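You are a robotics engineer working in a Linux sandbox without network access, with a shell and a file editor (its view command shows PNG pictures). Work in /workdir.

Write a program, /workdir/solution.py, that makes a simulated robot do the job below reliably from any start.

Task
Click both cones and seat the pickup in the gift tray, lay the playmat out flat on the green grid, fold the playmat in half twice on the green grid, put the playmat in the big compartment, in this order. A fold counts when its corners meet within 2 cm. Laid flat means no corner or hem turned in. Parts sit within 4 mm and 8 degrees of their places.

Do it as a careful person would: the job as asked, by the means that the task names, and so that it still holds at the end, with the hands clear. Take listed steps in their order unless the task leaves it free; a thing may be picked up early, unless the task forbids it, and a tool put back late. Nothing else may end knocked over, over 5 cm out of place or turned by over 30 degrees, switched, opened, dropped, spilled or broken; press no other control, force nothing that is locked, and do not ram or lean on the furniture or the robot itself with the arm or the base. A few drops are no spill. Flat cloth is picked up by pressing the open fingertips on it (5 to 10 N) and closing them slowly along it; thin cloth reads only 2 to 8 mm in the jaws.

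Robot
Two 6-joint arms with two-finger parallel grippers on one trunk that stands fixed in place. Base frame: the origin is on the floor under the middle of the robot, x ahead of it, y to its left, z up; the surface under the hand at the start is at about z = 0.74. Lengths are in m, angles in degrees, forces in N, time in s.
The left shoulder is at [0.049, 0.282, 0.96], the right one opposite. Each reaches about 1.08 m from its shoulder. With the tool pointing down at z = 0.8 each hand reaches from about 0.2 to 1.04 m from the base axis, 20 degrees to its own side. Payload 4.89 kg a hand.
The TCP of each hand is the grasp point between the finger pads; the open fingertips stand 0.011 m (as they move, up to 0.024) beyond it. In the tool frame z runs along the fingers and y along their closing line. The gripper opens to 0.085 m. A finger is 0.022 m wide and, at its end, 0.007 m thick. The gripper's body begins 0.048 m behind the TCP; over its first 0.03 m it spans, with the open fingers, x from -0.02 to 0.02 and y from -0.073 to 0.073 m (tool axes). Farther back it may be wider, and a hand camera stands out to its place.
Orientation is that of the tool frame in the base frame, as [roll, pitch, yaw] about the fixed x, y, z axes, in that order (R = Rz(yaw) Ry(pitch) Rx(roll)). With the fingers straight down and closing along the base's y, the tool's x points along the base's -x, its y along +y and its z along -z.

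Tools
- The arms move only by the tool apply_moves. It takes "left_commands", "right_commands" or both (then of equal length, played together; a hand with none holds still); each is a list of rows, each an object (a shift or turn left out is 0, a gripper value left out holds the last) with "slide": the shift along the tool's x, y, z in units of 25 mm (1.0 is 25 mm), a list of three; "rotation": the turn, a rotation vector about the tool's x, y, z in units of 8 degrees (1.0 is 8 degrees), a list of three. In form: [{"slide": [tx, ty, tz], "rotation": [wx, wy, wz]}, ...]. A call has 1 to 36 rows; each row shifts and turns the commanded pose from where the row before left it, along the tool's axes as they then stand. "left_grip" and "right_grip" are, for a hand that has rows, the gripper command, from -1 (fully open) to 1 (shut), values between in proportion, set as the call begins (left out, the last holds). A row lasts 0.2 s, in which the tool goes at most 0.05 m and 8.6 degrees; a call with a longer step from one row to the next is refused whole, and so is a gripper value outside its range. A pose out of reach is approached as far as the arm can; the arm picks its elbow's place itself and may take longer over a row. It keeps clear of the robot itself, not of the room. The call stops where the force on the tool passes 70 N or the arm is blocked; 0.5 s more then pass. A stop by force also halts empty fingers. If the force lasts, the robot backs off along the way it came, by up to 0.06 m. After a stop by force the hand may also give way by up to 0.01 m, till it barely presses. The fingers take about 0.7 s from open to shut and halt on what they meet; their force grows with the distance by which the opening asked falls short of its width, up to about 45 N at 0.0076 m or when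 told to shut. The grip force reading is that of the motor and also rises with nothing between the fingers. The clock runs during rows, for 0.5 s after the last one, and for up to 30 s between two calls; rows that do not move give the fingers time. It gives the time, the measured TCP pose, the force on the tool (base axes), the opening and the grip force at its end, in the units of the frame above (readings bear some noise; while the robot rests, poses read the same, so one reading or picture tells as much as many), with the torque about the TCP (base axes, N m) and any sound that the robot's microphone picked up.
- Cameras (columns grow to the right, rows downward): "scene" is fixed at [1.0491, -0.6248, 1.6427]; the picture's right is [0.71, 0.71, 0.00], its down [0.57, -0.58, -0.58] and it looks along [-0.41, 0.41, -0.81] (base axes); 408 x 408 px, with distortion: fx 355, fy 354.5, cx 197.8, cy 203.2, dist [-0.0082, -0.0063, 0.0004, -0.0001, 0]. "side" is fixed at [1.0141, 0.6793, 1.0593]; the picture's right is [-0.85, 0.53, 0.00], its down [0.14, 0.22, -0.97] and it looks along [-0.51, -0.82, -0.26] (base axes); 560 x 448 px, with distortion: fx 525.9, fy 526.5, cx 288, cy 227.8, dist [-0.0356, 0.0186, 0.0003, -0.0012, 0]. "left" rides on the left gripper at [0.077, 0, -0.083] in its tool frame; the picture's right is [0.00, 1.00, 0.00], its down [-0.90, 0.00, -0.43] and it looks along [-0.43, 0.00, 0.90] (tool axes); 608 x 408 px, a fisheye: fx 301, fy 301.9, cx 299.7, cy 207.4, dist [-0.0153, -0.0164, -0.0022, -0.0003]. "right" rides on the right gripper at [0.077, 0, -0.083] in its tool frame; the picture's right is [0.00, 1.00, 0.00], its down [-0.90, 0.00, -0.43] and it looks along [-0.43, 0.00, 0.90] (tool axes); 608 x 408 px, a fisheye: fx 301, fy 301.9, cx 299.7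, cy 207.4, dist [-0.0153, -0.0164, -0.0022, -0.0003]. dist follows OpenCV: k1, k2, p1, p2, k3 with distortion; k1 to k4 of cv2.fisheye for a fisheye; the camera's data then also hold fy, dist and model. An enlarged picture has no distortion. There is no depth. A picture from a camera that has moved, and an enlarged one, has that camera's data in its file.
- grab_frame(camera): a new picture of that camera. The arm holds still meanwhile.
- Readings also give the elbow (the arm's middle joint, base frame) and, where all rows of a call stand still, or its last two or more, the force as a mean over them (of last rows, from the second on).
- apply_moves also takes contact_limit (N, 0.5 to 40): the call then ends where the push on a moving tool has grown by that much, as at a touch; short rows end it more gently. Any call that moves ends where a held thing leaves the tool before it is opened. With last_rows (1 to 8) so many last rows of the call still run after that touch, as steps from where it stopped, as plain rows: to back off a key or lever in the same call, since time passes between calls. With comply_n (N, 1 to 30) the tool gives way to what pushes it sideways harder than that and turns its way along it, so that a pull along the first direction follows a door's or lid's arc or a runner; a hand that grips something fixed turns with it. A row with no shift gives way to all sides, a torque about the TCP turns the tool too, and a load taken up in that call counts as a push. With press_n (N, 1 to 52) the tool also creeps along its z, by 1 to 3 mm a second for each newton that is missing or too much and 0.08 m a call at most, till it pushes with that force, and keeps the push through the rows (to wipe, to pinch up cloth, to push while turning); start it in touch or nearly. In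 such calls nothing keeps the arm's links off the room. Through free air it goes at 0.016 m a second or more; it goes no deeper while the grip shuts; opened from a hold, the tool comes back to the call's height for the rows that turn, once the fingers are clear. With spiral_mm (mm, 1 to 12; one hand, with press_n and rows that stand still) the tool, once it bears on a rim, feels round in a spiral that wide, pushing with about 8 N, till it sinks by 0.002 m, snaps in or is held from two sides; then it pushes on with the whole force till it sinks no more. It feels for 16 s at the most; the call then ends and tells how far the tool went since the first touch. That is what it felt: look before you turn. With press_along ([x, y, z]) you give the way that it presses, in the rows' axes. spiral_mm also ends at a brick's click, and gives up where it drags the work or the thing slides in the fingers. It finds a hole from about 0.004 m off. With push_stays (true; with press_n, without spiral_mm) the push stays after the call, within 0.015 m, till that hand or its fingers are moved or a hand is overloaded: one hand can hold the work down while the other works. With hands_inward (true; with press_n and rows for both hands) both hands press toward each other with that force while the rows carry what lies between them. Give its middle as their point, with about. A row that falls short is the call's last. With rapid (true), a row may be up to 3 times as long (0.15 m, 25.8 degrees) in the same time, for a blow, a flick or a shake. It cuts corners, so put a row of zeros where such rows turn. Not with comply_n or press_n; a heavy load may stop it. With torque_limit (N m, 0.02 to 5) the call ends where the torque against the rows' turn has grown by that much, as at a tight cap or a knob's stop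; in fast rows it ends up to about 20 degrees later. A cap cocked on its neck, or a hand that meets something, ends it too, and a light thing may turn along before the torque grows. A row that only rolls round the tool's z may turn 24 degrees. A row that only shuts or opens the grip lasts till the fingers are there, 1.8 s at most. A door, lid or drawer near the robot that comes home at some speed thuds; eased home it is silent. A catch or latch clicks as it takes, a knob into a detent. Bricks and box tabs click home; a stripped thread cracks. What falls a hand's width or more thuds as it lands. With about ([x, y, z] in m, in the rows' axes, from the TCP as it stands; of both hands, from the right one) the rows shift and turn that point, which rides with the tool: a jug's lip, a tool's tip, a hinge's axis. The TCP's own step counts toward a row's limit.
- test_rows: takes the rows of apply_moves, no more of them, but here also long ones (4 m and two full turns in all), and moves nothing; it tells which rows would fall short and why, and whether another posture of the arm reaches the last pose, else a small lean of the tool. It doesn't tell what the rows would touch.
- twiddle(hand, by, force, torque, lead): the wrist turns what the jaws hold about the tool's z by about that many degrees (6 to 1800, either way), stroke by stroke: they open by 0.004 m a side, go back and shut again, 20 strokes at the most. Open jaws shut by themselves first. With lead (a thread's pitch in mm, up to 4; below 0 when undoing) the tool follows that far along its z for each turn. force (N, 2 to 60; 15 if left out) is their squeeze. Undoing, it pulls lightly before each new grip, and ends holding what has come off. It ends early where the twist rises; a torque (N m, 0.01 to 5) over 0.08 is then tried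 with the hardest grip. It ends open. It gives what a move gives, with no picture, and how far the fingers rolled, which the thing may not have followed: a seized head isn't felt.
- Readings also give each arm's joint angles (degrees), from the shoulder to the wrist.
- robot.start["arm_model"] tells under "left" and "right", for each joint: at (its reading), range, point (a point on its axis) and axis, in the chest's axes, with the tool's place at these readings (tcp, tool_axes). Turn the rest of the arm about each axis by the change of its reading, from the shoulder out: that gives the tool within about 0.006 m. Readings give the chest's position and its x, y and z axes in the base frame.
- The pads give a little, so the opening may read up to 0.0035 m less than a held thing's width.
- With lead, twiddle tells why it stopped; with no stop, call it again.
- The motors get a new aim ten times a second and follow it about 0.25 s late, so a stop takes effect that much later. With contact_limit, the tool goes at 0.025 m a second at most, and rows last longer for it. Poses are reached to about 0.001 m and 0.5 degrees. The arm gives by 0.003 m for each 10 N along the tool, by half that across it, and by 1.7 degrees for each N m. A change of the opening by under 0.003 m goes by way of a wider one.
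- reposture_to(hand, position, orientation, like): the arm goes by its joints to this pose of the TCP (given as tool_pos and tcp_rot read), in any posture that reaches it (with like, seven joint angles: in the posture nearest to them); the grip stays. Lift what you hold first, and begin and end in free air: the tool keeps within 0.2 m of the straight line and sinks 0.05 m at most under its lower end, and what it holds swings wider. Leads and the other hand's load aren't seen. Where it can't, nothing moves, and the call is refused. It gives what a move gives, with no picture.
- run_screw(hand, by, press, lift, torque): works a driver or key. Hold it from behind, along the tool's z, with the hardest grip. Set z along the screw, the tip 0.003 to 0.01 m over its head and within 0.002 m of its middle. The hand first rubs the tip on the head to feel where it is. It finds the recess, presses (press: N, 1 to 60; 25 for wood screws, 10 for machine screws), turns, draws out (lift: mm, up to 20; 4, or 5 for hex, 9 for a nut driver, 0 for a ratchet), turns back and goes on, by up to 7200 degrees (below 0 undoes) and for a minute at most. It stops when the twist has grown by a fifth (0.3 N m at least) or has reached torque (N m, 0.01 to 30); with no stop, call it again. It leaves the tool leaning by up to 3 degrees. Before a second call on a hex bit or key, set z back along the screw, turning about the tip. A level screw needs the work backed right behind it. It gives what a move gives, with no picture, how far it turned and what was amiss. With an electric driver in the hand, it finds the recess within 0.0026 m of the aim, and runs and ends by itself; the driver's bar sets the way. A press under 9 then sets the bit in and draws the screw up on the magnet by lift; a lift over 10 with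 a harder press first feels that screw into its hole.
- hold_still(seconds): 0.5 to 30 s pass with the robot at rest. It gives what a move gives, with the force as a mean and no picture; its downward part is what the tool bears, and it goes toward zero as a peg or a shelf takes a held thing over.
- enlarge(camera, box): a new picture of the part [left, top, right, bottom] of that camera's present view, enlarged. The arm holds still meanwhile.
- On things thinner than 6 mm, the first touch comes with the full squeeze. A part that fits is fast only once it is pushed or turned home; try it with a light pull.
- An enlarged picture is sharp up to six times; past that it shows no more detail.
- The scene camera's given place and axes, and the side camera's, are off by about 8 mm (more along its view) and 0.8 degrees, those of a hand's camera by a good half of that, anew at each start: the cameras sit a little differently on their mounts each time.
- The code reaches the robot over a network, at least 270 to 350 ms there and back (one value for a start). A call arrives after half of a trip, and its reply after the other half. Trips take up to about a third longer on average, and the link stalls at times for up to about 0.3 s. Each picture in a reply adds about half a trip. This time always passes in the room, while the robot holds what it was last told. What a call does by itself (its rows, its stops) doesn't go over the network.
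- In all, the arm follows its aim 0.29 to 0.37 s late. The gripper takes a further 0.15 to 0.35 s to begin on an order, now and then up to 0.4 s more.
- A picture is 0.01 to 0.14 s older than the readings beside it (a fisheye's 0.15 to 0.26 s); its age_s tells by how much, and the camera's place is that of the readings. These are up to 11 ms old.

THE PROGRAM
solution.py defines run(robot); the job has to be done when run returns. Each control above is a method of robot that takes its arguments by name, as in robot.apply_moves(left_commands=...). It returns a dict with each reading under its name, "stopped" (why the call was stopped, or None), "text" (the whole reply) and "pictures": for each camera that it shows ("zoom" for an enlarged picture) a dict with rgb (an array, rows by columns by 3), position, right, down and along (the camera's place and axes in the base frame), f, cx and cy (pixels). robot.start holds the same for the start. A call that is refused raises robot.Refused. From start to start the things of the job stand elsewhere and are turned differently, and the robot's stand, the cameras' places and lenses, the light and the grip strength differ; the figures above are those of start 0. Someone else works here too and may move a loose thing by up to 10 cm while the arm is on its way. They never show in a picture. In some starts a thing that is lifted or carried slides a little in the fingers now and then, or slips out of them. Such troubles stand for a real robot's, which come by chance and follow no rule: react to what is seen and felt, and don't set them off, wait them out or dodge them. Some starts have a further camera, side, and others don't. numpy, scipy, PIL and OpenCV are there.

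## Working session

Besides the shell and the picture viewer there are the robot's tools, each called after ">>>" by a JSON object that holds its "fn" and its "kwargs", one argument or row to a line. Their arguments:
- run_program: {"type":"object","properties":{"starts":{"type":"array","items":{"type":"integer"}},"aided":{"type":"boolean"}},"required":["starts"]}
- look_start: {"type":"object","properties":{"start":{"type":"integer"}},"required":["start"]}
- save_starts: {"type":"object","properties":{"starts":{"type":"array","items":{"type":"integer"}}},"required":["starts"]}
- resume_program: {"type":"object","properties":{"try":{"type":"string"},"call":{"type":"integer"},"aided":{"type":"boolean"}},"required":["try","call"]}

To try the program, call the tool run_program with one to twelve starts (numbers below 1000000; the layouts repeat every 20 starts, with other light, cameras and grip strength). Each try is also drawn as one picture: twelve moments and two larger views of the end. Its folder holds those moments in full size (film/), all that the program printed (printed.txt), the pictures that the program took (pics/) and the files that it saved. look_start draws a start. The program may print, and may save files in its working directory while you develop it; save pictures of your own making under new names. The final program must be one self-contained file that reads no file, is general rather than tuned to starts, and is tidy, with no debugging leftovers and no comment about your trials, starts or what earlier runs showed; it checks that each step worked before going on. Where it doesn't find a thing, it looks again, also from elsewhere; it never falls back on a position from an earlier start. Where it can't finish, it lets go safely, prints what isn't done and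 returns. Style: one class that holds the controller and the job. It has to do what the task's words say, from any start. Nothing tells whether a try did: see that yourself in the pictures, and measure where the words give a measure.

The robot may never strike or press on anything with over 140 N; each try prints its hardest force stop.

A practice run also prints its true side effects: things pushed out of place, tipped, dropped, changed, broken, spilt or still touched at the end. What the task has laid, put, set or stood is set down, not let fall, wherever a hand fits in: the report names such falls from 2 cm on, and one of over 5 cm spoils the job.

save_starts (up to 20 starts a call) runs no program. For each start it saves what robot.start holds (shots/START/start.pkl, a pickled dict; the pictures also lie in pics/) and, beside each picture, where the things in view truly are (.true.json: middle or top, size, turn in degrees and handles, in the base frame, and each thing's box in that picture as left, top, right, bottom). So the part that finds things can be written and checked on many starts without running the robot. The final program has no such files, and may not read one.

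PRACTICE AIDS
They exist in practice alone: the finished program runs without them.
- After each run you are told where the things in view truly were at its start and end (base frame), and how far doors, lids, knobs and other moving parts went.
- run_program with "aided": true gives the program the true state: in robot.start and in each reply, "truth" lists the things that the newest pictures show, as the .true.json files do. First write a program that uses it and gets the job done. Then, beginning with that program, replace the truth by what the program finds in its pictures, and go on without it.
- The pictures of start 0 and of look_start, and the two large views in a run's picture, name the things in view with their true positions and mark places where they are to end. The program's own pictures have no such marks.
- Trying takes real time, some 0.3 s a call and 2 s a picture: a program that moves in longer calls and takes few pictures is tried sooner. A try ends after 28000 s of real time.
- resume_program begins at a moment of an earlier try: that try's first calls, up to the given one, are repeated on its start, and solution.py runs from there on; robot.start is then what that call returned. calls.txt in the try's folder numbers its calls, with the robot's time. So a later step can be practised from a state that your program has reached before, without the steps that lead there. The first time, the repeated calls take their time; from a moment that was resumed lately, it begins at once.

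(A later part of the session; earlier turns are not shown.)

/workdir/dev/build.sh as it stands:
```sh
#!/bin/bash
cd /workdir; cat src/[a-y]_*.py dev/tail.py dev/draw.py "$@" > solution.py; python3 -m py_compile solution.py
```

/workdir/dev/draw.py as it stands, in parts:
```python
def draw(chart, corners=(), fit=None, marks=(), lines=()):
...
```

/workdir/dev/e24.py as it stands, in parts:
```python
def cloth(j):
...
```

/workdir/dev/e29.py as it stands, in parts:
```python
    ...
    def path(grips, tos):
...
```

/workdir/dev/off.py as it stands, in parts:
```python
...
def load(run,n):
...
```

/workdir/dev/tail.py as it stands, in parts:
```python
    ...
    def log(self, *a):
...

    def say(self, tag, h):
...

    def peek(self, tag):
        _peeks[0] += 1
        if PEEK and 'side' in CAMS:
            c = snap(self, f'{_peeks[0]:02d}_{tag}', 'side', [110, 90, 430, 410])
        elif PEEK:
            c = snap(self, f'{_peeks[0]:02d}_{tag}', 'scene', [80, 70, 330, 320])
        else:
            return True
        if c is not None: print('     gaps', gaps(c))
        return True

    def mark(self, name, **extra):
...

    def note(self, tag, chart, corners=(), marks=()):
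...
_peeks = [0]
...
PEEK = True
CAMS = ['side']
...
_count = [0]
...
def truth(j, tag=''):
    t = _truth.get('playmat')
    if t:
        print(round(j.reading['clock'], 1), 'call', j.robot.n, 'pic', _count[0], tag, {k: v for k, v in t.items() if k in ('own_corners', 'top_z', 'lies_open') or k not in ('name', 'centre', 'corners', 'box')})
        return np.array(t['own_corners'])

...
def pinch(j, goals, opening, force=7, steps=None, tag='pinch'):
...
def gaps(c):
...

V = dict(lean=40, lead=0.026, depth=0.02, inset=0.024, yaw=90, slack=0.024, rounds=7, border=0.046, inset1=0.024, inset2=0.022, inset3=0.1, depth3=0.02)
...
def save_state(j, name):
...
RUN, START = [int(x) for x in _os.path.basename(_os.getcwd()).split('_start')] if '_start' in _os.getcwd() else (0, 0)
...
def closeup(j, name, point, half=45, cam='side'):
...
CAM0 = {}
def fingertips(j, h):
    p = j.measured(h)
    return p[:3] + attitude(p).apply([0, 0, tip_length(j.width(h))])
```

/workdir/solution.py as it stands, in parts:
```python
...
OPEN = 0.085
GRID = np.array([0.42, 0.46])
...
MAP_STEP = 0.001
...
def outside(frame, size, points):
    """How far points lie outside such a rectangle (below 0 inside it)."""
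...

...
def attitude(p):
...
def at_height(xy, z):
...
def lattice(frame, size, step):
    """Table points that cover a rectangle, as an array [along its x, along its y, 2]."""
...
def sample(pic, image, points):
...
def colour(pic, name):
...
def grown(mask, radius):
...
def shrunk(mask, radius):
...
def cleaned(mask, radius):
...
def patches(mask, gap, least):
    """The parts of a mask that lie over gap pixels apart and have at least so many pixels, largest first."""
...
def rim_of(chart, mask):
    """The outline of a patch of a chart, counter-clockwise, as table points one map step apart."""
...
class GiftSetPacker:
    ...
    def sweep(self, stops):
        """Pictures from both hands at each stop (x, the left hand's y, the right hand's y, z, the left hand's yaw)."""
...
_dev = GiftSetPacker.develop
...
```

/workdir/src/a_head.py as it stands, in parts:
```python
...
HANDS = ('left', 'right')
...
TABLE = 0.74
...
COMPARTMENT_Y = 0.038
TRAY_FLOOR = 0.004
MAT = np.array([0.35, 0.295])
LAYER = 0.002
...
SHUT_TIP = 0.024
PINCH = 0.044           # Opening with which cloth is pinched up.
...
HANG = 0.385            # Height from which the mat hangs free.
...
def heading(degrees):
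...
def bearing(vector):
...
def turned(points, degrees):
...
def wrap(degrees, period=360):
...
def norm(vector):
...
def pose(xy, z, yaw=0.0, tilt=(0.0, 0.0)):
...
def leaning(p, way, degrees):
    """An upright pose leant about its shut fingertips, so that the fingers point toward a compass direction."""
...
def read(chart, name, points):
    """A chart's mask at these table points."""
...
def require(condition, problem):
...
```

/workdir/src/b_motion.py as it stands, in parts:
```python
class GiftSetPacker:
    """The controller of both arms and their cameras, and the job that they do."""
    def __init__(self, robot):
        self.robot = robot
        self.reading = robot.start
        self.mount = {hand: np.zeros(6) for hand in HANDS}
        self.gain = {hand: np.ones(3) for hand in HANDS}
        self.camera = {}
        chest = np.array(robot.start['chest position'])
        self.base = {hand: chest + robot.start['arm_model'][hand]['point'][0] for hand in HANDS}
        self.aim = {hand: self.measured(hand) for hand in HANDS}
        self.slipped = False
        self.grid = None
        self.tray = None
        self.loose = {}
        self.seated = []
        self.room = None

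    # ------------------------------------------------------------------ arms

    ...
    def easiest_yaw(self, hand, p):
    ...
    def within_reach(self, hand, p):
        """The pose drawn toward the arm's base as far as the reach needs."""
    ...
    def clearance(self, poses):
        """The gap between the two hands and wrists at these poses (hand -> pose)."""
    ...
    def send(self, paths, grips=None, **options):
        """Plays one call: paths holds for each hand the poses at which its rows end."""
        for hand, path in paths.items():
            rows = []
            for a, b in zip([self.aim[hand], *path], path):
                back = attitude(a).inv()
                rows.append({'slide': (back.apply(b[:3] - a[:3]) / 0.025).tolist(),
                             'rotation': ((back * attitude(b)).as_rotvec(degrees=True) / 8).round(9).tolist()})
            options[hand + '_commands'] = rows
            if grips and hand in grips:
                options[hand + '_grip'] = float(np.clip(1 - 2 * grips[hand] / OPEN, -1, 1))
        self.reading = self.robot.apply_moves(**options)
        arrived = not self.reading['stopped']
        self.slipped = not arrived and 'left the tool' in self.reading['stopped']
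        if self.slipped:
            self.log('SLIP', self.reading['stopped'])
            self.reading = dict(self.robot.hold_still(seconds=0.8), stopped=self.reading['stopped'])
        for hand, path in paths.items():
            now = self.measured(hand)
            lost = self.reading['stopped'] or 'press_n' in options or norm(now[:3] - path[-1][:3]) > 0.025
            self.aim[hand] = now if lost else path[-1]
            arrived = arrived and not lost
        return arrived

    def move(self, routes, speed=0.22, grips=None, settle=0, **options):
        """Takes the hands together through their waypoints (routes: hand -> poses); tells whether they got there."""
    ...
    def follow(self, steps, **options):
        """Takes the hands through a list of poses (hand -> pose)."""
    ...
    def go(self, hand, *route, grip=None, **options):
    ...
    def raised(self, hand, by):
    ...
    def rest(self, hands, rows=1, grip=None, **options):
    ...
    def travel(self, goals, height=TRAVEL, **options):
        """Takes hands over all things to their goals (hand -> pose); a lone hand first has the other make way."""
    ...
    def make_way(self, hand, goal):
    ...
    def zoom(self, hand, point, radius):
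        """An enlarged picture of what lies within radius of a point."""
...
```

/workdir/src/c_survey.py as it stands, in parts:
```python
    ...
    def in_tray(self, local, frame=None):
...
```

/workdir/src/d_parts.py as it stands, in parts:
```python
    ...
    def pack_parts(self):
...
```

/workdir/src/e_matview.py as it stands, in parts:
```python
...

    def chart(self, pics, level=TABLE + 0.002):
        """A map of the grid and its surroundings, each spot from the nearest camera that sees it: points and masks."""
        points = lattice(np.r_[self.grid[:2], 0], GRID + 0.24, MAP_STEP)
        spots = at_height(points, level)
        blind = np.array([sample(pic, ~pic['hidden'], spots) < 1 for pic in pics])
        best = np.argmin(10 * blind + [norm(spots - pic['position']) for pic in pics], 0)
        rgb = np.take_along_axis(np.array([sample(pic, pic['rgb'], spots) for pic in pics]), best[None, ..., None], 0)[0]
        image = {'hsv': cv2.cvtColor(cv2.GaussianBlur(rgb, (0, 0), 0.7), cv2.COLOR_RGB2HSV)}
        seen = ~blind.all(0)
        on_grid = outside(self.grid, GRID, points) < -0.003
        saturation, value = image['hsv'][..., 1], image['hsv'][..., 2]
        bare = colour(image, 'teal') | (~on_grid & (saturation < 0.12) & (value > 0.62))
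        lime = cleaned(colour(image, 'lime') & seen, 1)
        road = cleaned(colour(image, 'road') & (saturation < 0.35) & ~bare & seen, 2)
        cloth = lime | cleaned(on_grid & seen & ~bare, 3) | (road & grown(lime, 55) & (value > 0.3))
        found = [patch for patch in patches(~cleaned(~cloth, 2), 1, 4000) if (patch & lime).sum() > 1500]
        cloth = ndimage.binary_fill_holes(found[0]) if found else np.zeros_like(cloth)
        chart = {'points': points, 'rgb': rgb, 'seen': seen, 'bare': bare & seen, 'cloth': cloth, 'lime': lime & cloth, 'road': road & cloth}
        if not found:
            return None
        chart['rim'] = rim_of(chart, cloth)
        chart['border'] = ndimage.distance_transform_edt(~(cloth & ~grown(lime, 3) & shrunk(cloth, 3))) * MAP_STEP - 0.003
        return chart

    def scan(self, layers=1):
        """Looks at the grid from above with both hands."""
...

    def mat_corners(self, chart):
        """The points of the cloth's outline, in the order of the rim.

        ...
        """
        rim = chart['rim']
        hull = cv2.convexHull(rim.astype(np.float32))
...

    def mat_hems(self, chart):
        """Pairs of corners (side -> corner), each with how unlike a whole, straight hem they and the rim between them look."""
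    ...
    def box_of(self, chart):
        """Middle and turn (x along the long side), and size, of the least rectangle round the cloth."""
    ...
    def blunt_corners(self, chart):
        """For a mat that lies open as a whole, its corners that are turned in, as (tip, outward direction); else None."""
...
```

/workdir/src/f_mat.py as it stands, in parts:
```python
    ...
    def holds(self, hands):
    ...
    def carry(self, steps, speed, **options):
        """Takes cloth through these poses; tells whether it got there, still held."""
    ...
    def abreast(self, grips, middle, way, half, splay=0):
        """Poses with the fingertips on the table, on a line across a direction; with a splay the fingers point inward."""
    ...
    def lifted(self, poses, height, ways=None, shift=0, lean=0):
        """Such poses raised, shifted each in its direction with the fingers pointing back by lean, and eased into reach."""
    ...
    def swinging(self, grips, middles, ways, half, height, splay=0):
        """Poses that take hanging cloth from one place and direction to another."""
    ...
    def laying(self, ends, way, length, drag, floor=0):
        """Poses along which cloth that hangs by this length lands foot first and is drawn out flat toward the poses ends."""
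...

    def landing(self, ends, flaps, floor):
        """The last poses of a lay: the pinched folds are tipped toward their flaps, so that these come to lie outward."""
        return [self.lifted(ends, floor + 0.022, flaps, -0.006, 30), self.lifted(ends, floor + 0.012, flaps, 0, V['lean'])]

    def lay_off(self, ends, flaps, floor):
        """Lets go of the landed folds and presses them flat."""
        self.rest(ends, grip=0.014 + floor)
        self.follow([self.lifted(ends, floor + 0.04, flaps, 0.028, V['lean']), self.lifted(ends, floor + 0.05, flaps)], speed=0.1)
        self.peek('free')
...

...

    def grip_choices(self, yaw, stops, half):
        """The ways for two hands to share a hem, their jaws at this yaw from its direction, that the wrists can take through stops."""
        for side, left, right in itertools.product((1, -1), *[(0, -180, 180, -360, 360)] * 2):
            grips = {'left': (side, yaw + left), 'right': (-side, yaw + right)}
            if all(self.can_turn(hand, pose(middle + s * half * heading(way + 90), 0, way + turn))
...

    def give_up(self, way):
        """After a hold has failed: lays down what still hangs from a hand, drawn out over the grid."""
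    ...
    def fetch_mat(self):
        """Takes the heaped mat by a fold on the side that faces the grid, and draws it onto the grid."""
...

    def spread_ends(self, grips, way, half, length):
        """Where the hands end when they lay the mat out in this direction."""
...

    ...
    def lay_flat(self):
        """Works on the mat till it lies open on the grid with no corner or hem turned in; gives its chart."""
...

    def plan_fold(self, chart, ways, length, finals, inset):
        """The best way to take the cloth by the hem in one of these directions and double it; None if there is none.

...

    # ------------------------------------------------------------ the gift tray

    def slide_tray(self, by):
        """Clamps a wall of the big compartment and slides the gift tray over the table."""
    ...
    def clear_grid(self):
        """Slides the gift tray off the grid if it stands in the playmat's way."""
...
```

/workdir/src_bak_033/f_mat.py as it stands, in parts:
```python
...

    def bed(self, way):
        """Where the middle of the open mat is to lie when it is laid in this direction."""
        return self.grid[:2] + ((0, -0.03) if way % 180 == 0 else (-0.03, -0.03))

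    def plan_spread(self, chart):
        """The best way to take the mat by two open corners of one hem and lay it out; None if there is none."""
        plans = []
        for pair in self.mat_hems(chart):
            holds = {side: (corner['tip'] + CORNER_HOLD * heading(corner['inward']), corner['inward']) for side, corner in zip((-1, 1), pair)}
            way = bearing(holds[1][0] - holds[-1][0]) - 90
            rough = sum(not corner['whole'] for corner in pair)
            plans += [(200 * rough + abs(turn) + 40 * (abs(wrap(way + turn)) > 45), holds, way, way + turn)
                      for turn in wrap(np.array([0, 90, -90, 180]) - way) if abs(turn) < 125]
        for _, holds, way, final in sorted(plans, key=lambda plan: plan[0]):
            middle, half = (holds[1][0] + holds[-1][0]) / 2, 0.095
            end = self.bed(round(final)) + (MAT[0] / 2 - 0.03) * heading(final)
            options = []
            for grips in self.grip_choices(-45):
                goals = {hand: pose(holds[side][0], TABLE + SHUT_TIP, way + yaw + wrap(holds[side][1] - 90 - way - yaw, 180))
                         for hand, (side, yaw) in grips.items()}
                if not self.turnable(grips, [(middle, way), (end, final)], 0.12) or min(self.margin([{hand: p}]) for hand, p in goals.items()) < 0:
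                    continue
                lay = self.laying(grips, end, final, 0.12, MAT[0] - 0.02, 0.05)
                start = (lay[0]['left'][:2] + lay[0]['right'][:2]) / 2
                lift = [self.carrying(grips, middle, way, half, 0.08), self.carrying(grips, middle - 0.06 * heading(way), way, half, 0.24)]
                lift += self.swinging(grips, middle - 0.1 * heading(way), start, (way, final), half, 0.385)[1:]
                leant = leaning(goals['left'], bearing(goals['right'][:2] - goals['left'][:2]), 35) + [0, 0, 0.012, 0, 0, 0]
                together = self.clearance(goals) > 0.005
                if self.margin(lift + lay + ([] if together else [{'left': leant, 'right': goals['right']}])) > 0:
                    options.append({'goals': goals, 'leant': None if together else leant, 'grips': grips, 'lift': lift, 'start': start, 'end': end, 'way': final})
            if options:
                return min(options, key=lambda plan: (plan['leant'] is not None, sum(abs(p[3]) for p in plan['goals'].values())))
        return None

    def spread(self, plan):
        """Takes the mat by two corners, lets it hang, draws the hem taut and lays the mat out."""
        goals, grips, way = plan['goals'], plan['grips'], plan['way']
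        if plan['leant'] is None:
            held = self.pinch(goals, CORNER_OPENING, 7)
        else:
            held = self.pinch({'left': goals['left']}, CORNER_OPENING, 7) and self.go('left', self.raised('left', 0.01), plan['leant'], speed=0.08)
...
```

```bash
cd /workdir; cp src/f_mat.py dev/f_mat_038.txt; python3 - <<'EOF'
import re
s=open('src/f_mat.py').read()
a=s.index("    def spread_ends("); b=s.index("    def fingertips(")
s=s[:a]+'''    def bed(self, way):
        """Where the middle of the open mat is to lie when its length runs in this direction."""
        return self.grid[:2] + ((-0.02, -0.035) if abs(wrap(way, 180)) < 45 else (-0.035, -0.04))

    def unrolling(self, grips, way, half, length):
        """Poses that lay the hanging mat out in this direction, with the held hem landing flat ahead of the fingers."""
        last = self.bed(way + 90 * (length < MAT.mean())) + (length / 2 - V['depth'] - V['pull']) * heading(way)
        ends, ahead = self.abreast(grips, last, way, half), dict.fromkeys(HANDS, way)
        steps = self.laying(self.abreast(grips, last + V['back'] * heading(way), way, half), way, length - V['depth'] - 0.01, 0.03 + V['back'])
        return steps + [self.lifted(ends, height, ahead, shift, lean) for height, shift, lean in
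                        ((0.032, V['back'], -V['tip']), (0.008, 0.1 * V['back'], -V['tip']), (0.004, 0, 0))]

    def plan_spread(self, chart):
        """The best way to take the mat near two corners of one hem and lay it out; None if there is none."""
        choices = []
        for flaw, pair in self.mat_hems(chart):
            way = bearing(pair[1]['tip'] - pair[-1]['tip']) - 90
            outs, points = {}, {}
            for side, corner in pair.items():
                outs[side] = way + np.clip(wrap(corner['ways'][side > 0] + 90 * side - way), -35, 35)
                slant = np.clip(side * wrap(corner['ways'][side < 0] - outs[side] - 180), -10, 25)
                inset = V['inset'] + V['depth'] * math.tan(math.radians(slant))
                points[side] = corner['tip'] - V['depth'] * heading(outs[side]) - side * inset * heading(outs[side] + 90)
            choices += [(flaw + abs(turn) / 400 + 0.4 * (abs(wrap(way + turn, 180)) > 45), points, outs, way, way + turn)
                        for turn in wrap(np.array([0, 90, -90, 180]) - way) if abs(turn) < 125]
        for flaw, points, outs, way, final in sorted(choices, key=lambda choice: choice[0])[:16]:
            middle, half = (points[1] + points[-1]) / 2, min(norm(points[1] - points[-1]) / 2, 0.11)
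            start, splay = self.bed(final) - (MAT[0] / 2 + 0.03) * heading(final), 12 * (half < 0.1)
            plans = []
            for grips in self.grip_choices([(middle, way), (start, final), (start + MAT[0] * heading(final), final)], 0.12):
                goals = {hand: leaning(pose(points[side], TABLE + SHUT_TIP, outs[side] + yaw), outs[side] - 90 * side, splay)
                         for hand, (side, yaw) in grips.items()}
                if min(self.margin([{hand: p}]) for hand, p in goals.items()) < 0:
                    continue
                leant = leaning(goals['left'], bearing(goals['right'][:2] - goals['left'][:2]), 30) + [0, 0, 0.014, 0, 0, 0]
                together = self.clearance(goals) > 0.005
                lift = [self.lifted(self.abreast(grips, middle - back * heading(way), way, max(half, 0.06), splay), height) for back, height in ((0.01, 0.08), (0.06, 0.24))]
                lift += self.swinging(grips, (middle - 0.1 * heading(way), start), (way, final), max(half, 0.06), HANG, splay)[1:]
                margin = self.margin(lift + self.unrolling(grips, final, 0.12, MAT[0]) + ([] if together else [{'left': leant, 'right': goals['right']}]))
                if margin > 0:
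                    plans.append(((not together, -round(min(margin, 0.011), 3), sum(abs(p[3]) for p in goals.values())),
                                  {'goals': goals, 'leant': None if together else leant, 'grips': grips, 'lift': lift, 'start': start, 'way': final}))
            if plans:
                self.log('spread plan', round(flaw, 2), round(way), round(final), min(plans, key=lambda plan: plan[0])[0], {side: p.round(3) for side, p in points.items()})
                return min(plans, key=lambda plan: plan[0])[1]
        return None

    def spread(self, plan):
        """Takes the mat near two corners, lets it hang, draws the hem taut and lays the mat out."""
        goals, grips, way = plan['goals'], plan['grips'], plan['way']
        if plan['leant'] is None:
            held = self.pinch(goals)
        else:
            self.make_way('left', goals['left'])
            held = self.pinch({'left': goals['left']}) and self.go('left', plan['leant'], speed=0.08) and self.pinch({'right': goals['right']})
        if not held or not self.carry(plan['lift'], 0.18, settle=2):
            return self.give_up(way)
        self.follow([self.lifted(self.abreast(grips, plan['start'], way, 0.165), HANG)], contact_limit=2.5)
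        half = norm(np.subtract(*[self.fingertips(hand) for hand in HANDS])) / 2 - 0.002
        for hand in HANDS: self.say('stretched %.3f' % half, hand)
        length = MAT[0] if half < MAT.mean() / 2 - V['inset'] else MAT[1]
        steps = self.unrolling(grips, way, half, length)
        if not self.holds(HANDS) or not self.carry(steps[:-2], 0.15, settle=2) or not self.peek('over', 'left') or not self.carry(steps[-2:], 0.06):
            return self.give_up(way)
        self.rest(HANDS, 2, press_n=5)
        self.peek('landed', 'left')
        for opening in (0.025, PINCH + 0.008):
            self.rest(HANDS, grip=opening, press_n=5)
        for hand in HANDS: self.say('opened', hand)
        self.peek('opened', 'left')
        pull = {hand: np.r_[V['pull'] * heading(way) + 0.004 * side * heading(way + 90), 0, 0, 0, 0] for hand, (side, _) in grips.items()}
        self.move({hand: [self.aim[hand] + pull[hand]] for hand in HANDS}, speed=0.06, press_n=4)
        for hand in HANDS: self.say('pulled', hand)
        self.move({hand: [self.raised(hand, 0.07)] for hand in HANDS}, speed=0.12)
        self.peek('free', 'left')
        return True

'''+s[b:]
a=s.index("    def plan_fold("); b=s.index("    # ------------------------------------------------------------ the gift tray")
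s=s[:a]+'''    def midline(self, chart, way):
        """The ends (side -> point) of the line that halves the cloth across a direction."""
        ahead, behind = self.tips(chart, way), self.tips(chart, way + 180)
        ends = {side: (ahead[side] + behind[-side]) / 2 for side in (1, -1)}
        line = np.linspace(1.15 * ends[-1] - 0.15 * ends[1], 1.15 * ends[1] - 0.15 * ends[-1], 400)
        inside = line[read(chart, 'cloth', line)]
        return {-1: inside[0], 1: inside[-1]}

    def plan_fold(self, chart, along, length, finals, layers):
        """The best way to take the cloth at both ends of the line that halves its length, and to lay it down doubled; or None.

        finals lists, best first, the direction in which the crease may end and the place of the doubled cloth.
        """
        hang = (length - PINCH) / 2
        for final, centre in finals:
            plans = []
            for way, splay in itertools.product((along, along + 180), (0, 8, 16)):
                ends = self.midline(chart, way)
                way += wrap(bearing(ends[1] - ends[-1]) - 90 - way)
                final = way + wrap(final - way)
                if abs(final - way) > 115:
                    continue
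                middle, half = (ends[1] + ends[-1]) / 2 - V['bias%d' % layers] * heading(way), norm(ends[1] - ends[-1]) / 2 - V['inset%d' % layers]
                crease, ahead = centre + (length / 4 - 0.02) * heading(final), dict.fromkeys(HANDS, final)
                start = crease - (hang + V['drag']) * heading(final)
                for grips in self.grip_choices([(middle, way), (start, final), (crease, final)], half):
                    goals, last = self.abreast(grips, middle, way, half, splay), self.abreast(grips, crease, final, half + 0.001, splay)
                    lift = [self.lifted(goals, 0.6 * hang)] + self.swinging(grips, (middle, start), (way, final), half + 0.001, hang + 0.03, splay)
                    lay = self.laying(last, final, hang, V['drag']) + self.landing(last, ahead, layers * LAYER, V['lean'])
                    margin = self.margin([goals])
                    if margin > 0:
                        margin = min(margin, self.margin(lift + lay))
                    if margin > 0:
                        plans.append(((-round(min(margin, 0.01), 3), splay, round(abs(final - way) / 45), sum(abs(p[3]) for p in goals.values())),
                                      {'goals': goals, 'lift': lift, 'lay': lay, 'ends': last, 'from': way, 'way': final}))
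            if plans:
                best = min(plans, key=lambda plan: plan[0])
                self.log('fold plan', round(best[1]['from']), round(best[1]['way']), best[0])
                return best[1]
        return None

    def fold(self, plan, layers):
        """Lifts the cloth by its middle, so that its halves hang together, and lays it down; tells whether that went through."""
        if not (self.pinch(plan['goals'], layers) and self.carry(plan['lift'], 0.15, settle=3) and self.peek('hang') and self.carry(plan['lay'], 0.1) and self.peek('laid')):
            return self.give_up(plan['way'])
        self.lay_off(plan['ends'], dict.fromkeys(HANDS, plan['way']), layers * LAYER, V['lean'])
        return True

    def fold_twice(self, chart):
        """Folds the flat mat across its length and then across its width; gives the chart and the last crease's direction."""
        x, y = self.grid[:2]
        finals = [(way, np.array([x - 0.04, y + shift])) for way in (90, -90, 180, 0) for shift in (-0.03, 0.0, -0.06)]
        plan = self.plan_fold(chart, self.box_of(chart)[0][2], MAT[0], finals, 1)
        require(plan, 'the playmat lies out of reach for folding')
        if not self.fold(plan, 1):
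            return None
        chart, first = self.scan(2), plan['way']
        self.note('fold1', chart)
        self.mark('fold1', way=first)
        finals = [(way, np.array([x + ahead, y + shift])) for way, ahead in ((180, -0.04), (0, -0.04)) for shift in (-0.03, 0.02, -0.08)]
        plan = self.plan_fold(chart, first + 90, MAT[1], finals, 2)
        require(plan, 'the playmat lies out of reach for folding')
        if not self.fold(plan, 2):
            return None
        chart = self.scan(3)
        side = -1 if wrap(first - plan['from']) > 0 else 1
        self.note('fold2', chart)
        self.mark('fold2', way=plan['way'], side=side)
        return chart, plan['way'], side

    def stow(self, chart, way, side):
        """Takes the folded mat by its last crease, which faces this direction, and lays it in the big compartment."""
        hand, length = 'right', MAT[1] / 2
        tips = self.tips(chart, way)
        offset = side * V['offset']
        at = (tips[1] + tips[-1]) / 2 + offset * heading(way + 90)
        line = at + np.linspace(-0.03, 0.03, 61)[:, None] * heading(way)
        at = line[read(chart, 'cloth', line)][-1] - V['depth3'] * heading(way)
        plans = []
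        for final, yaw in itertools.product(way + wrap(self.tray[2] - way, 90) + np.array([0, -90, 90]), (90, -90, 270, -270, 450, -450)):
            grips, ahead = {hand: (0, yaw)}, {hand: final}
            end = self.in_tray((0, COMPARTMENT_Y)) + (length / 2 - 0.02) * heading(final) + offset * heading(final + 90)
            goals, ends = self.abreast(grips, at, way, 0), self.abreast(grips, end, final, 0)
            steps = [self.lifted(goals, height, {hand: way}, -back) for back, height in ((0.005, 0.04), (0.04, 0.11))]
            steps += self.swinging(grips, (at - 0.06 * heading(way), end - 0.07 * heading(final)), (way, final), 0, 0.24)
            steps += [self.lifted(ends, length + 0.04, ahead, -0.12)]
            steps += self.laying(ends, final, length - 0.02, 0.01, TRAY_FLOOR + 0.005) + self.landing(ends, ahead, TRAY_FLOOR + 3 * LAYER, 25)
            if self.margin([goals] + steps) > 0:
                plans.append((abs(wrap(final - 180)) + abs(goals[hand][3] - self.easiest_yaw(hand, goals[hand])) / 4, len(plans), goals, ends, ahead, steps))
        require(plans, 'the folded playmat lies out of reach')
        *_, goals, ends, ahead, steps = min(plans)
        self.make_way(hand, goals[hand])
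        if not (self.pinch(goals, 3) and self.carry(steps[:3], 0.12, settle=2) and self.peek('carried') and self.carry(steps[3:-6], 0.14, settle=2) and self.carry(steps[-6:], 0.1) and self.peek('laid')):
            return False
        self.lay_off(ends, ahead, TRAY_FLOOR + 3 * LAYER, 25)
        return True

'''+s[b:]
s=s.replace('''    def landing(self, ends, flaps, floor):''','''    def landing(self, ends, flaps, floor, lean):''')
s=s.replace("flaps, -0.006, 30), self.lifted(ends, floor + 0.012, flaps, 0, V['lean'])]","flaps, -0.006, 0.75 * lean), self.lifted(ends, floor + 0.006 + lean / 7000, flaps, 0, lean)]")
s=s.replace("def lay_off(self, ends, flaps, floor):","def lay_off(self, ends, flaps, floor, lean):")
s=s.replace("flaps, 0.028, V['lean']), self.lifted(ends, floor + 0.05, flaps)]","flaps, 0.0007 * lean, lean), self.lifted(ends, floor + 0.05, flaps)]")
s=s.replace("def grip_choices(self, yaw, stops, half):","def grip_choices(self, stops, half):")
s=s.replace("their jaws at this yaw from its direction, that","their jaws closing across it, that")
s=s.replace("for side, left, right in itertools.product((1, -1), *[(0, -180, 180, -360, 360)] * 2):\n            grips = {'left': (side, yaw + left), 'right': (-side, yaw + right)}","for side, left, right in itertools.product((1, -1), *[range(-450, 451, 180)] * 2):\n            grips = {'left': (side, left), 'right': (-side, right)}")
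open('src/f_mat.py','w').write(s)

s=open('src/b_motion.py').read()
s=s.replace("            arrived = arrived and not lost\n","            arrived = arrived and not lost\n            if lost and not self.reading['stopped'] and 'press_n' not in options: self.say('SHORT %s' % path[-1].round(3), hand)\n")
open('src/b_motion.py','w').write(s)

s=open('dev/tail.py').read()
s=s.replace('''    def peek(self, tag):
        _peeks[0] += 1
        if PEEK and 'side' in CAMS:''','''    def peek(self, tag, near=None):
        _peeks[0] += 1
        if PEEK and near:
            _peeks[0] -= 1
            c = closeup(self, tag, self.fingertips(near) * [1, 1, 0] + [0, -0.04, TABLE + 0.02], 60 if 'side' in CAMS else 40, 'side' if 'side' in CAMS else 'scene')
            if c is not None: print(round(self.reading['clock'], 1), tag, (c - [0, 0, TABLE]).round(3).tolist())
        elif PEEK and 'side' in CAMS:''')
s=s.replace('''print(round(j.reading['clock'], 1), 'call', j.robot.n, 'pic', _count[0], tag, {k: v for k, v in t.items() if k in ('own_corners', 'top_z', 'lies_open') or k not in ('name', 'centre', 'corners', 'box')})''',
 '''print(round(j.reading['clock'], 1), 'call', j.robot.n, 'pic', _count[0], tag, 'TRUE', ((np.array(t['own_corners']) - [0, 0, TABLE]) * 1000).round().astype(int).tolist(), t.get('lies_open'))''')
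s=re.sub(r"V = dict\(.*\)","V = dict(lean=40, depth=0.04, inset=0.024, back=0.012, tip=20, pull=0.045, rounds=4, border=0.05, inset1=0.024, inset2=0.023, bias1=0, bias2=0, drag=0.04, offset=0, depth3=0.02)",s)
open('dev/tail.py','w').write(s)
EOF
cat > dev/t20.py <<'EOF'
exec(open('dev/off.py').read())
for run,n in (('038_start22',0),):
    import re
    for m in list(re.finditer(r'pic (\d+) scan', open(f'runs/{run}/log.txt').read()))[3:5]:
        n=int(m.group(1)); j,a=load(run,n-1); j,b=load(run,n)
        ch=j.chart([a,b]); hsv=cv2.cvtColor(ch['rgb'],cv2.COLOR_RGB2HSV)
        y=ch['points'][...,1]-j.grid[1]
        tray=ch['cloth']&(y>0.17); road=ch['road']&(y<0.1)
        for nm,mk in (('tray',tray),('road',road),('lime',ch['lime'])): print(nm,np.percentile(hsv[mk],[3,50,97],axis=0).round(2).tolist())
EOF
python3 dev/t20.py
```

```text
tray [[205.75, 0.07, 0.27], [230.55, 0.1, 0.37], [241.14, 0.19, 0.38]]
road [[210.43, 0.09, 0.39], [222.27, 0.17, 0.44], [226.28, 0.2, 0.74]]
lime [[105.57, 0.23, 0.59], [108.9, 0.37, 0.72], [126.62, 0.38, 0.85]]
tray [[205.68, 0.07, 0.26], [230.93, 0.1, 0.36], [241.61, 0.19, 0.37]]
road [[209.69, 0.08, 0.4], [222.35, 0.17, 0.45], [226.63, 0.2, 0.74]]
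lime [[104.73, 0.23, 0.58], [108.62, 0.37, 0.74], [126.93, 0.39, 0.83]]
```

```bash
cd /workdir; python3 - <<'EOF'
s=open('src/e_matview.py').read()
a=s.index("    def chart("); b=s.index("    def mat_corners(")
s=s[:a]+'''    def overview(self, pics, level):
        """A map of the grid and its surroundings, each spot from the nearest camera that sees it: points and masks."""
        points = lattice(np.r_[self.grid[:2], 0], GRID + 0.24, MAP_STEP)
        spots = at_height(points, level)
        blind = np.array([sample(pic, ~pic['hidden'], spots) < 1 for pic in pics])
        best = np.argmin(10 * blind + [norm(spots - pic['position']) for pic in pics], 0)
        rgb = np.take_along_axis(np.array([sample(pic, pic['rgb'], spots) for pic in pics]), best[None, ..., None], 0)[0]
        chart = {'points': points, 'rgb': rgb, 'hsv': cv2.cvtColor(cv2.GaussianBlur(rgb, (0, 0), 0.7), cv2.COLOR_RGB2HSV),
                 'seen': ~blind.all(0), 'grid': outside(self.grid, GRID, points) < -0.003}
        chart['bare'] = colour(chart, 'teal') | (~chart['grid'] & (chart['hsv'][..., 1] < 0.12) & (chart['hsv'][..., 2] > 0.62))
        return chart

    def chart(self, pics, level):
        """Such a map with the cloth marked on it; None if it doesn't show."""
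        chart = self.overview(pics, level)
        lime = cleaned(colour(chart, 'lime') & chart['seen'], 1)
        new = chart['seen'] & ~chart['bare'] & ~self.clutter
        road = cleaned(new & colour(chart, 'road') & (chart['hsv'][..., 1] < 0.35) & (chart['hsv'][..., 2] > 0.3), 2)
        cloth = lime | cleaned(chart['grid'] & new, 3) | (road & grown(lime, 55))
        found = [patch for patch in patches(~cleaned(~cloth, 2), 1, 4000) if (patch & lime).sum() > 1500]
        if not found:
            return None
        cloth = ndimage.binary_fill_holes(found[0])
        border = ndimage.distance_transform_edt(~(shrunk(cloth, 3) & ~grown(lime, 3))) * MAP_STEP - 0.003
        return dict(chart, cloth=cloth, lime=lime & cloth, rim=rim_of(chart, cloth), border=border)

    def from_above(self):
        x, y = self.grid[:2]
        return self.sweep([(x - 0.04, y + 0.13, y - 0.13, TABLE + 0.33, 0)])

    def note_clutter(self):
        """Notes what stands on and round the empty grid, so that it is not taken for cloth later."""
        chart = self.overview(self.from_above(), TABLE + LAYER)
        self.clutter = grown(cleaned(chart['seen'] & ~chart['bare'], 6), 4)

    def scan(self, layers=1):
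        """Looks at the mat on the grid with both hands."""
        return self.chart(self.from_above(), TABLE + layers * LAYER)

'''+s[b:]
open('src/e_matview.py','w').write(s)
s=open('src/b_motion.py').read()
s=s.replace("        self.room = None\n","        self.room = None\n        self.clutter = None\n")
open('src/b_motion.py','w').write(s)
EOF
cat dev/draw.py
cat > dev/mock.py <<'EOF'
"""Dry run of cloth code: kinematic robot, stored charts."""
import sys, re, time, pickle, os
os.makedirs('/tmp/mock', exist_ok=True)
src = open('/workdir/solution.py').read()
exec(src)
PEEK = False
def stored(run, tag, k):
    m = list(re.finditer(r'pic (\d+) ' + tag, open(f'/workdir/runs/{run}/log.txt').read()))[k]
    n = int(m.group(1)); pics = []
    for i in (n - 1, n):
        d = pickle.load(open(f'/workdir/runs/{run}/p{i:03d}.pkl', 'rb'))
        j = GiftSetPacker.__new__(GiftSetPacker); vars(j).update(d['state']); j.reading = d['reading']
        pics.append(_dev(j, d['hand'], d['raw']))
    if getattr(j, 'clutter', None) is None: j.clutter = np.zeros((661, 701), bool)
    return j, j.chart(pics, TABLE + 0.002)
class Mock:
    Refused = RuntimeError
    def __init__(self, j):
        self.n = 0; self.r = dict(j.reading)
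        self.p = {h: (j.aim[h][:3].copy(), attitude(j.aim[h])) for h in HANDS}
    def apply_moves(self, **kw):
        self.n += 1
        for h in HANDS:
            rows = kw.get(h + '_commands')
            if not rows: continue
            assert len(rows) <= 36
            p, R = self.p[h]
            for row in rows:
                assert norm(np.array(row['slide'])) * 0.025 <= 0.05 and norm(np.array(row['rotation'])) * 8 <= 8.6, row
                p = p + R.apply(np.array(row['slide']) * 0.025); R = R * Rotation.from_rotvec(np.array(row['rotation']) * 8, degrees=True)
            stop = None
            self.p[h] = p, R
            self.r[h + '_tool_pos'] = p.tolist(); self.r[h + '_tcp_rot'] = R.as_euler('xyz', degrees=True).tolist()
            if h + '_grip' in kw: self.r[h + '_gripper_width'] = max((1 - kw[h + '_grip']) / 2 * OPEN, 0.0025)
        self.r.update(clock=self.r['clock'] + 0.2 * len(rows or kw.get('left_commands')) + 0.9, stopped=None, text='')
        return dict(self.r)
def mocked(j):
    j.robot = Mock(j); return j
os.chdir('/tmp/mock')
EOF
cat > dev/t21.py <<'EOF'
exec(open('/workdir/dev/mock.py').read())
GiftSetPacker.say=lambda *a: None
for s in (20,22,23,24,26,27,28,29,33,36,38,39):
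    for k in (0,1):
        j,ch=stored(f'038_start{s}','scan',k); mocked(j); t=time.time()
        plan=j.plan_spread(ch); print(s,k,round(time.time()-t,1),plan and plan['grips'], plan and j.spread(plan))
        cv2.imwrite(f'/tmp/start{s}_{k}.png',draw(ch,j.mat_corners(ch),None,[p[:2] for p in plan['goals'].values()] if plan else []))
for s in (20,23,24,26,39):
    j,ch=stored(f'038_start{s}','scan',-1); mocked(j)
    charts=[stored(f'038_start{s}',tag,0)[1] for tag in ('fold1','fold2')]
    j.scan=lambda n: charts.pop(0); j.note=j.mark=lambda *a,**k: None
    t=time.time()
    try: r=j.fold_twice(ch); print(s, round(time.time()-t,1), r[1:], j.stow(*r))
    except RuntimeError as e: print(s,e)
EOF
dev/build.sh /dev/null; python3 dev/t21.py 2>&1 | sed 's/array//g; s/np.float64//g' | cut -c1-170
```

```text
def draw(chart, corners=(), fit=None, marks=(), lines=()):
    im = (chart['rgb'][..., ::-1] * 255).astype(np.uint8).copy()
    im[chart['cloth'] & ~shrunk(chart['cloth'], 1)] = (0, 0, 255)
    im[~chart['seen']] //= 3
    def px(p):
        q = (np.asarray(p)[:2] - chart['points'][0, 0]) / MAP_STEP
        return int(round(q[1])), int(round(q[0]))
    for c in corners:
        for w, col in zip(c['ways'], ((255, 0, 0), (0, 255, 255))):
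            cv2.line(im, px(c['tip']), px(c['tip'] + 0.03 * heading(w)), col, 1)
        cv2.circle(im, px(c['tip']), 4, (255, 255, 255), 1)
    if fit is not None:
        r = fit[0] + rectangle(np.zeros(3), MAT) @ fit[1]
        for a, b in zip(r, np.roll(r, 1, 0)): cv2.line(im, px(a), px(b), (255, 255, 255), 1)
    for p in marks: cv2.circle(im, px(p), 3, (255, 0, 255), 1)
    for a, b in lines: cv2.line(im, px(a), px(b), (255, 0, 255), 1)
    return im[::-1, ::-1].copy()
176.5 spread plan 0.06 23 0 (False, -0.011, (128.87984593236425)) {-1: ([ 0.694, -0.135]), 1: ([0.631, 0.012])}
20 0 0.1 {'left': (1, -90), 'right': (-1, -90)} True
224.8 spread plan 0.0 -179 -180 (False, -0.011, (175.79366027669252)) {-1: ([ 0.449, -0.013]), 1: ([ 0.452, -0.256])}
20 1 0.1 {'left': (-1, 90), 'right': (1, 270)} True
177.6 spread plan 0.23 21 0 (False, -0.011, (141.97803090612598)) {-1: ([ 0.699, -0.125]), 1: ([ 0.645, -0.002])}
22 0 0.1 {'left': (1, -90), 'right': (-1, -90)} True
225.3 spread plan 0.77 -89 -180 (False, -0.011, (8.301712106282963)) {-1: ([ 0.432, -0.218]), 1: ([ 0.727, -0.215])}
22 1 0.0 {'left': (-1, 90), 'right': (1, 90)} True
183.7 spread plan 1.04 22 0 (False, -0.011, (196.71214500687816)) {-1: ([0.77 , 0.007]), 1: ([0.732, 0.11 ])}
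23 0 0.1 {'left': (1, -90), 'right': (-1, 90)} True
231.1 spread plan 1.1 -268 -180 (False, -0.011, (17.338752501634758)) {-1: ([0.821, 0.038]), 1: ([0.55 , 0.038])}
23 1 0.1 {'left': (-1, 270), 'right': (1, 270)} True
184.3 spread plan 0.52 24 0 (False, -0.011, (137.90386758423458)) {-1: ([ 0.691, -0.012]), 1: ([0.622, 0.124])}
24 0 0.1 {'left': (1, -90), 'right': (-1, -90)} True
230.4 spread plan 0.0 -181 -180 (False, -0.011, (174.05530562622835)) {-1: ([0.447, 0.096]), 1: ([ 0.444, -0.145])}
24 1 0.1 {'left': (-1, 270), 'right': (1, 270)} True
163.9 spread plan 0.21 -250 -180 (False, -0.011, (32.3031911555326)) {-1: ([0.718, 0.047]), 1: ([ 0.509, -0.035])}
26 0 0.1 {'left': (-1, 270), 'right': (1, 270)} True
209.6 spread plan 0.21 -94 -180 (False, -0.011, (12.75069808225021)) {-1: ([ 0.48 , -0.199]), 1: ([ 0.719, -0.214])}
26 1 0.1 {'left': (-1, 90), 'right': (1, 90)} True
171.1 spread plan 1.12 13 0 (False, -0.011, (209.709328058726)) {-1: ([ 0.723, -0.182]), 1: ([ 0.699, -0.067])}
27 0 0.0 {'left': (1, -90), 'right': (-1, 90)} True
215.2 spread plan 0.43 -1 0 (False, -0.011, (167.0137799036212)) {-1: ([ 0.754, -0.28 ]), 1: ([ 0.751, -0.065])}
27 1 0.0 {'left': (1, 90), 'right': (-1, 90)} True
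189.6 spread plan 1.05 25 0 (False, (-0.011), (127.92941953278765)) {-1: ([ 0.694, -0.118]), 1: ([ 0.638, -0.002])}
28 0 0.1 {'left': (1, -90), 'right': (-1, -90)} True
234.9 spread plan 1.73 -77 0 (False, -0.011, (45.57052618782009)) {-1: ([ 0.473, -0.156]), 1: ([ 0.702, -0.113])}
28 1 0.0 {'left': (1, 90), 'right': (-1, 90)} True
187.9 spread plan 1.75 16 0 (False, -0.011, (215.8059716401698)) {-1: ([ 0.623, -0.06 ]), 1: ([0.602, 0.041])}
29 0 0.1 {'left': (1, -90), 'right': (-1, 90)} True
231.8 spread plan 0.0 -181 -180 (False, -0.011, (178.49212596250177)) {-1: ([0.417, 0.04 ]), 1: ([ 0.414, -0.201])}
29 1 0.1 {'left': (-1, 270), 'right': (1, 270)} True
192.4 spread plan 1.24 25 0 (False, -0.011, (209.53027305037565)) {-1: ([ 0.677, -0.133]), 1: ([ 0.622, -0.019])}
33 0 0.1 {'left': (1, -90), 'right': (-1, 90)} True
240.8 spread plan 0.07 -184 -180 (False, -0.011, (157.61241058652922)) {-1: ([ 0.466, -0.062]), 1: ([ 0.456, -0.3  ])}
33 1 0.1 {'left': (-1, 270), 'right': (1, 270)} True
173.9 spread plan 1.15 19 0 (False, -0.011, (229.34945319425475)) {-1: ([ 0.726, -0.007]), 1: ([0.695, 0.092])}
36 0 0.1 {'left': (1, -90), 'right': (-1, 90)} True
234.7 spread plan 0.38 -173 -180 (False, -0.011, (161.49423067524813)) {-1: ([0.501, 0.058]), 1: ([ 0.525, -0.166])}
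36 1 0.1 {'left': (-1, 90), 'right': (1, 90)} True
187.0 spread plan 0.51 21 0 (False, -0.011, (140.95889077470358)) {-1: ([ 0.64 , -0.125]), 1: ([0.583, 0.01 ])}
38 0 0.1 {'left': (1, -90), 'right': (-1, -90)} True
230.3 spread plan 0.48 -184 -180 (False, -0.011, (164.9188955941328)) {-1: ([ 0.418, -0.003]), 1: ([ 0.402, -0.245])}
38 1 0.1 {'left': (-1, 270), 'right': (1, 270)} True
225.5 spread plan 0.69 18 0 (False, -0.011, (217.85017860699736)) {-1: ([ 0.768, -0.127]), 1: ([ 0.741, -0.008])}
39 0 0.0 {'left': (1, -90), 'right': (-1, 90)} True
272.0 spread plan 0.4 -2 0 (False, -0.011, (162.431872132787)) {-1: ([ 0.825, -0.246]), 1: ([ 0.824, -0.033])}
39 1 0.0 {'left': (1, 90), 'right': (-1, 90)} True
224.8 fold plan 0 90 (-0.01, 0, 2, (179.24345046077684))
253.5 fold plan 182 180 (-0.01, 0, 0, (175.23648311059975))
20 0.3 ((180.0), 1) True
326.1 fold plan 86 90 (-0.01, 0, 0, (8.852294932065035))
352.6 fold plan 179 180 (-0.01, 0, 0, (178.58513502471874))
23 0.3 ((180.0), 1) True
230.4 fold plan 179 90 (-0.01, 0, 2, (178.86564951746868))
259.1 fold plan 186 180 (-0.01, 0, 0, (168.07361240155484))
24 0.3 ((180.0), 1) True
226.3 fold plan 88 90 (-0.01, 0, 0, (3.01588767079636))
252.6 fold plan 179 180 (-0.01, 0, 0, (178.53460077755335))
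26 0.3 ((180.0), 1) True
290.3 fold plan 178 90 (-0.01, 0, 2, (176.9641485145512))
319.6 fold plan 178 180 (-0.01, 0, 0, (175.4977324555324))
39 0.5 ((180.0), 1) True
```

```bash
cd /workdir; cat > dev/e33.py <<'EOF'
ORDER = [20, 22, 23, 24, 26, 27, 28, 29, 33, 36, 38, 39]

def finish(j):
    j.peek('stowed')
    if norm(j.home[:2] - j.tray[:2]) > 0.02:
        j.slide_tray(j.home[:2] - j.tray[:2])
    j.travel({'right': j.within_reach('right', pose(j.in_tray((0, 0.02)) - [0.05, 0], TABLE + 0.26))}, settle=1, grips={'right': OPEN})
    pic = j.zoom('right', at_height(j.in_tray((0, 0.02)), TABLE), 0.19)
    cv2.imwrite('x_99_end.png', (pic['rgb'][..., ::-1] * 255).astype(np.uint8))
    c = truth(j, 'end')
    print('END gaps', gaps(c), 'in tray', turned(c[:, :2] - j.tray[:2], -j.tray[2]).round(3).tolist())

@logged
def run(robot):
    global CAMS, PEEK
    CAMS = list(robot.start['pictures'])
    CAM0.update(robot.start['pictures'])
    n = ORDER.index(START)
    V.update([dict(tip=25, back=0), dict(tip=0, back=0.02), dict(tip=20, back=0.012)][n % 3])
    V.update(depth=0.04 if n < 6 else 0.048, rounds=3, offset=0.03 * (n % 2))
    print('VARIANT', V)
    j = GiftSetPacker(robot)
    try:
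        j.pack_parts()
    except RuntimeError as e:
        print('RIGID FAILED', e)
    save_state(j, 'rigid')
    j.home = j.tray.copy()
    j.clear_grid()
    j.note_clutter()
    j.fetch_mat()
    try:
        ch = j.lay_flat()
    except RuntimeError as e:
        print('FLAT FAILED', e)
        ch = j.scan()
        j.note('scan', ch, j.mat_corners(ch)); j.mark('scan')
        j.blunt_corners(ch)
        if ch['cloth'].sum() * 1e-6 < 0.9 * MAT.prod():
            return
    folded = j.fold_twice(ch)
    if not folded:
        print('FOLD FAILED'); j.note('failed', j.scan()); return
    print('STOW', j.stow(*folded))
    finish(j)
EOF
dev/build.sh dev/e33.py
```

```text
(no output)
```

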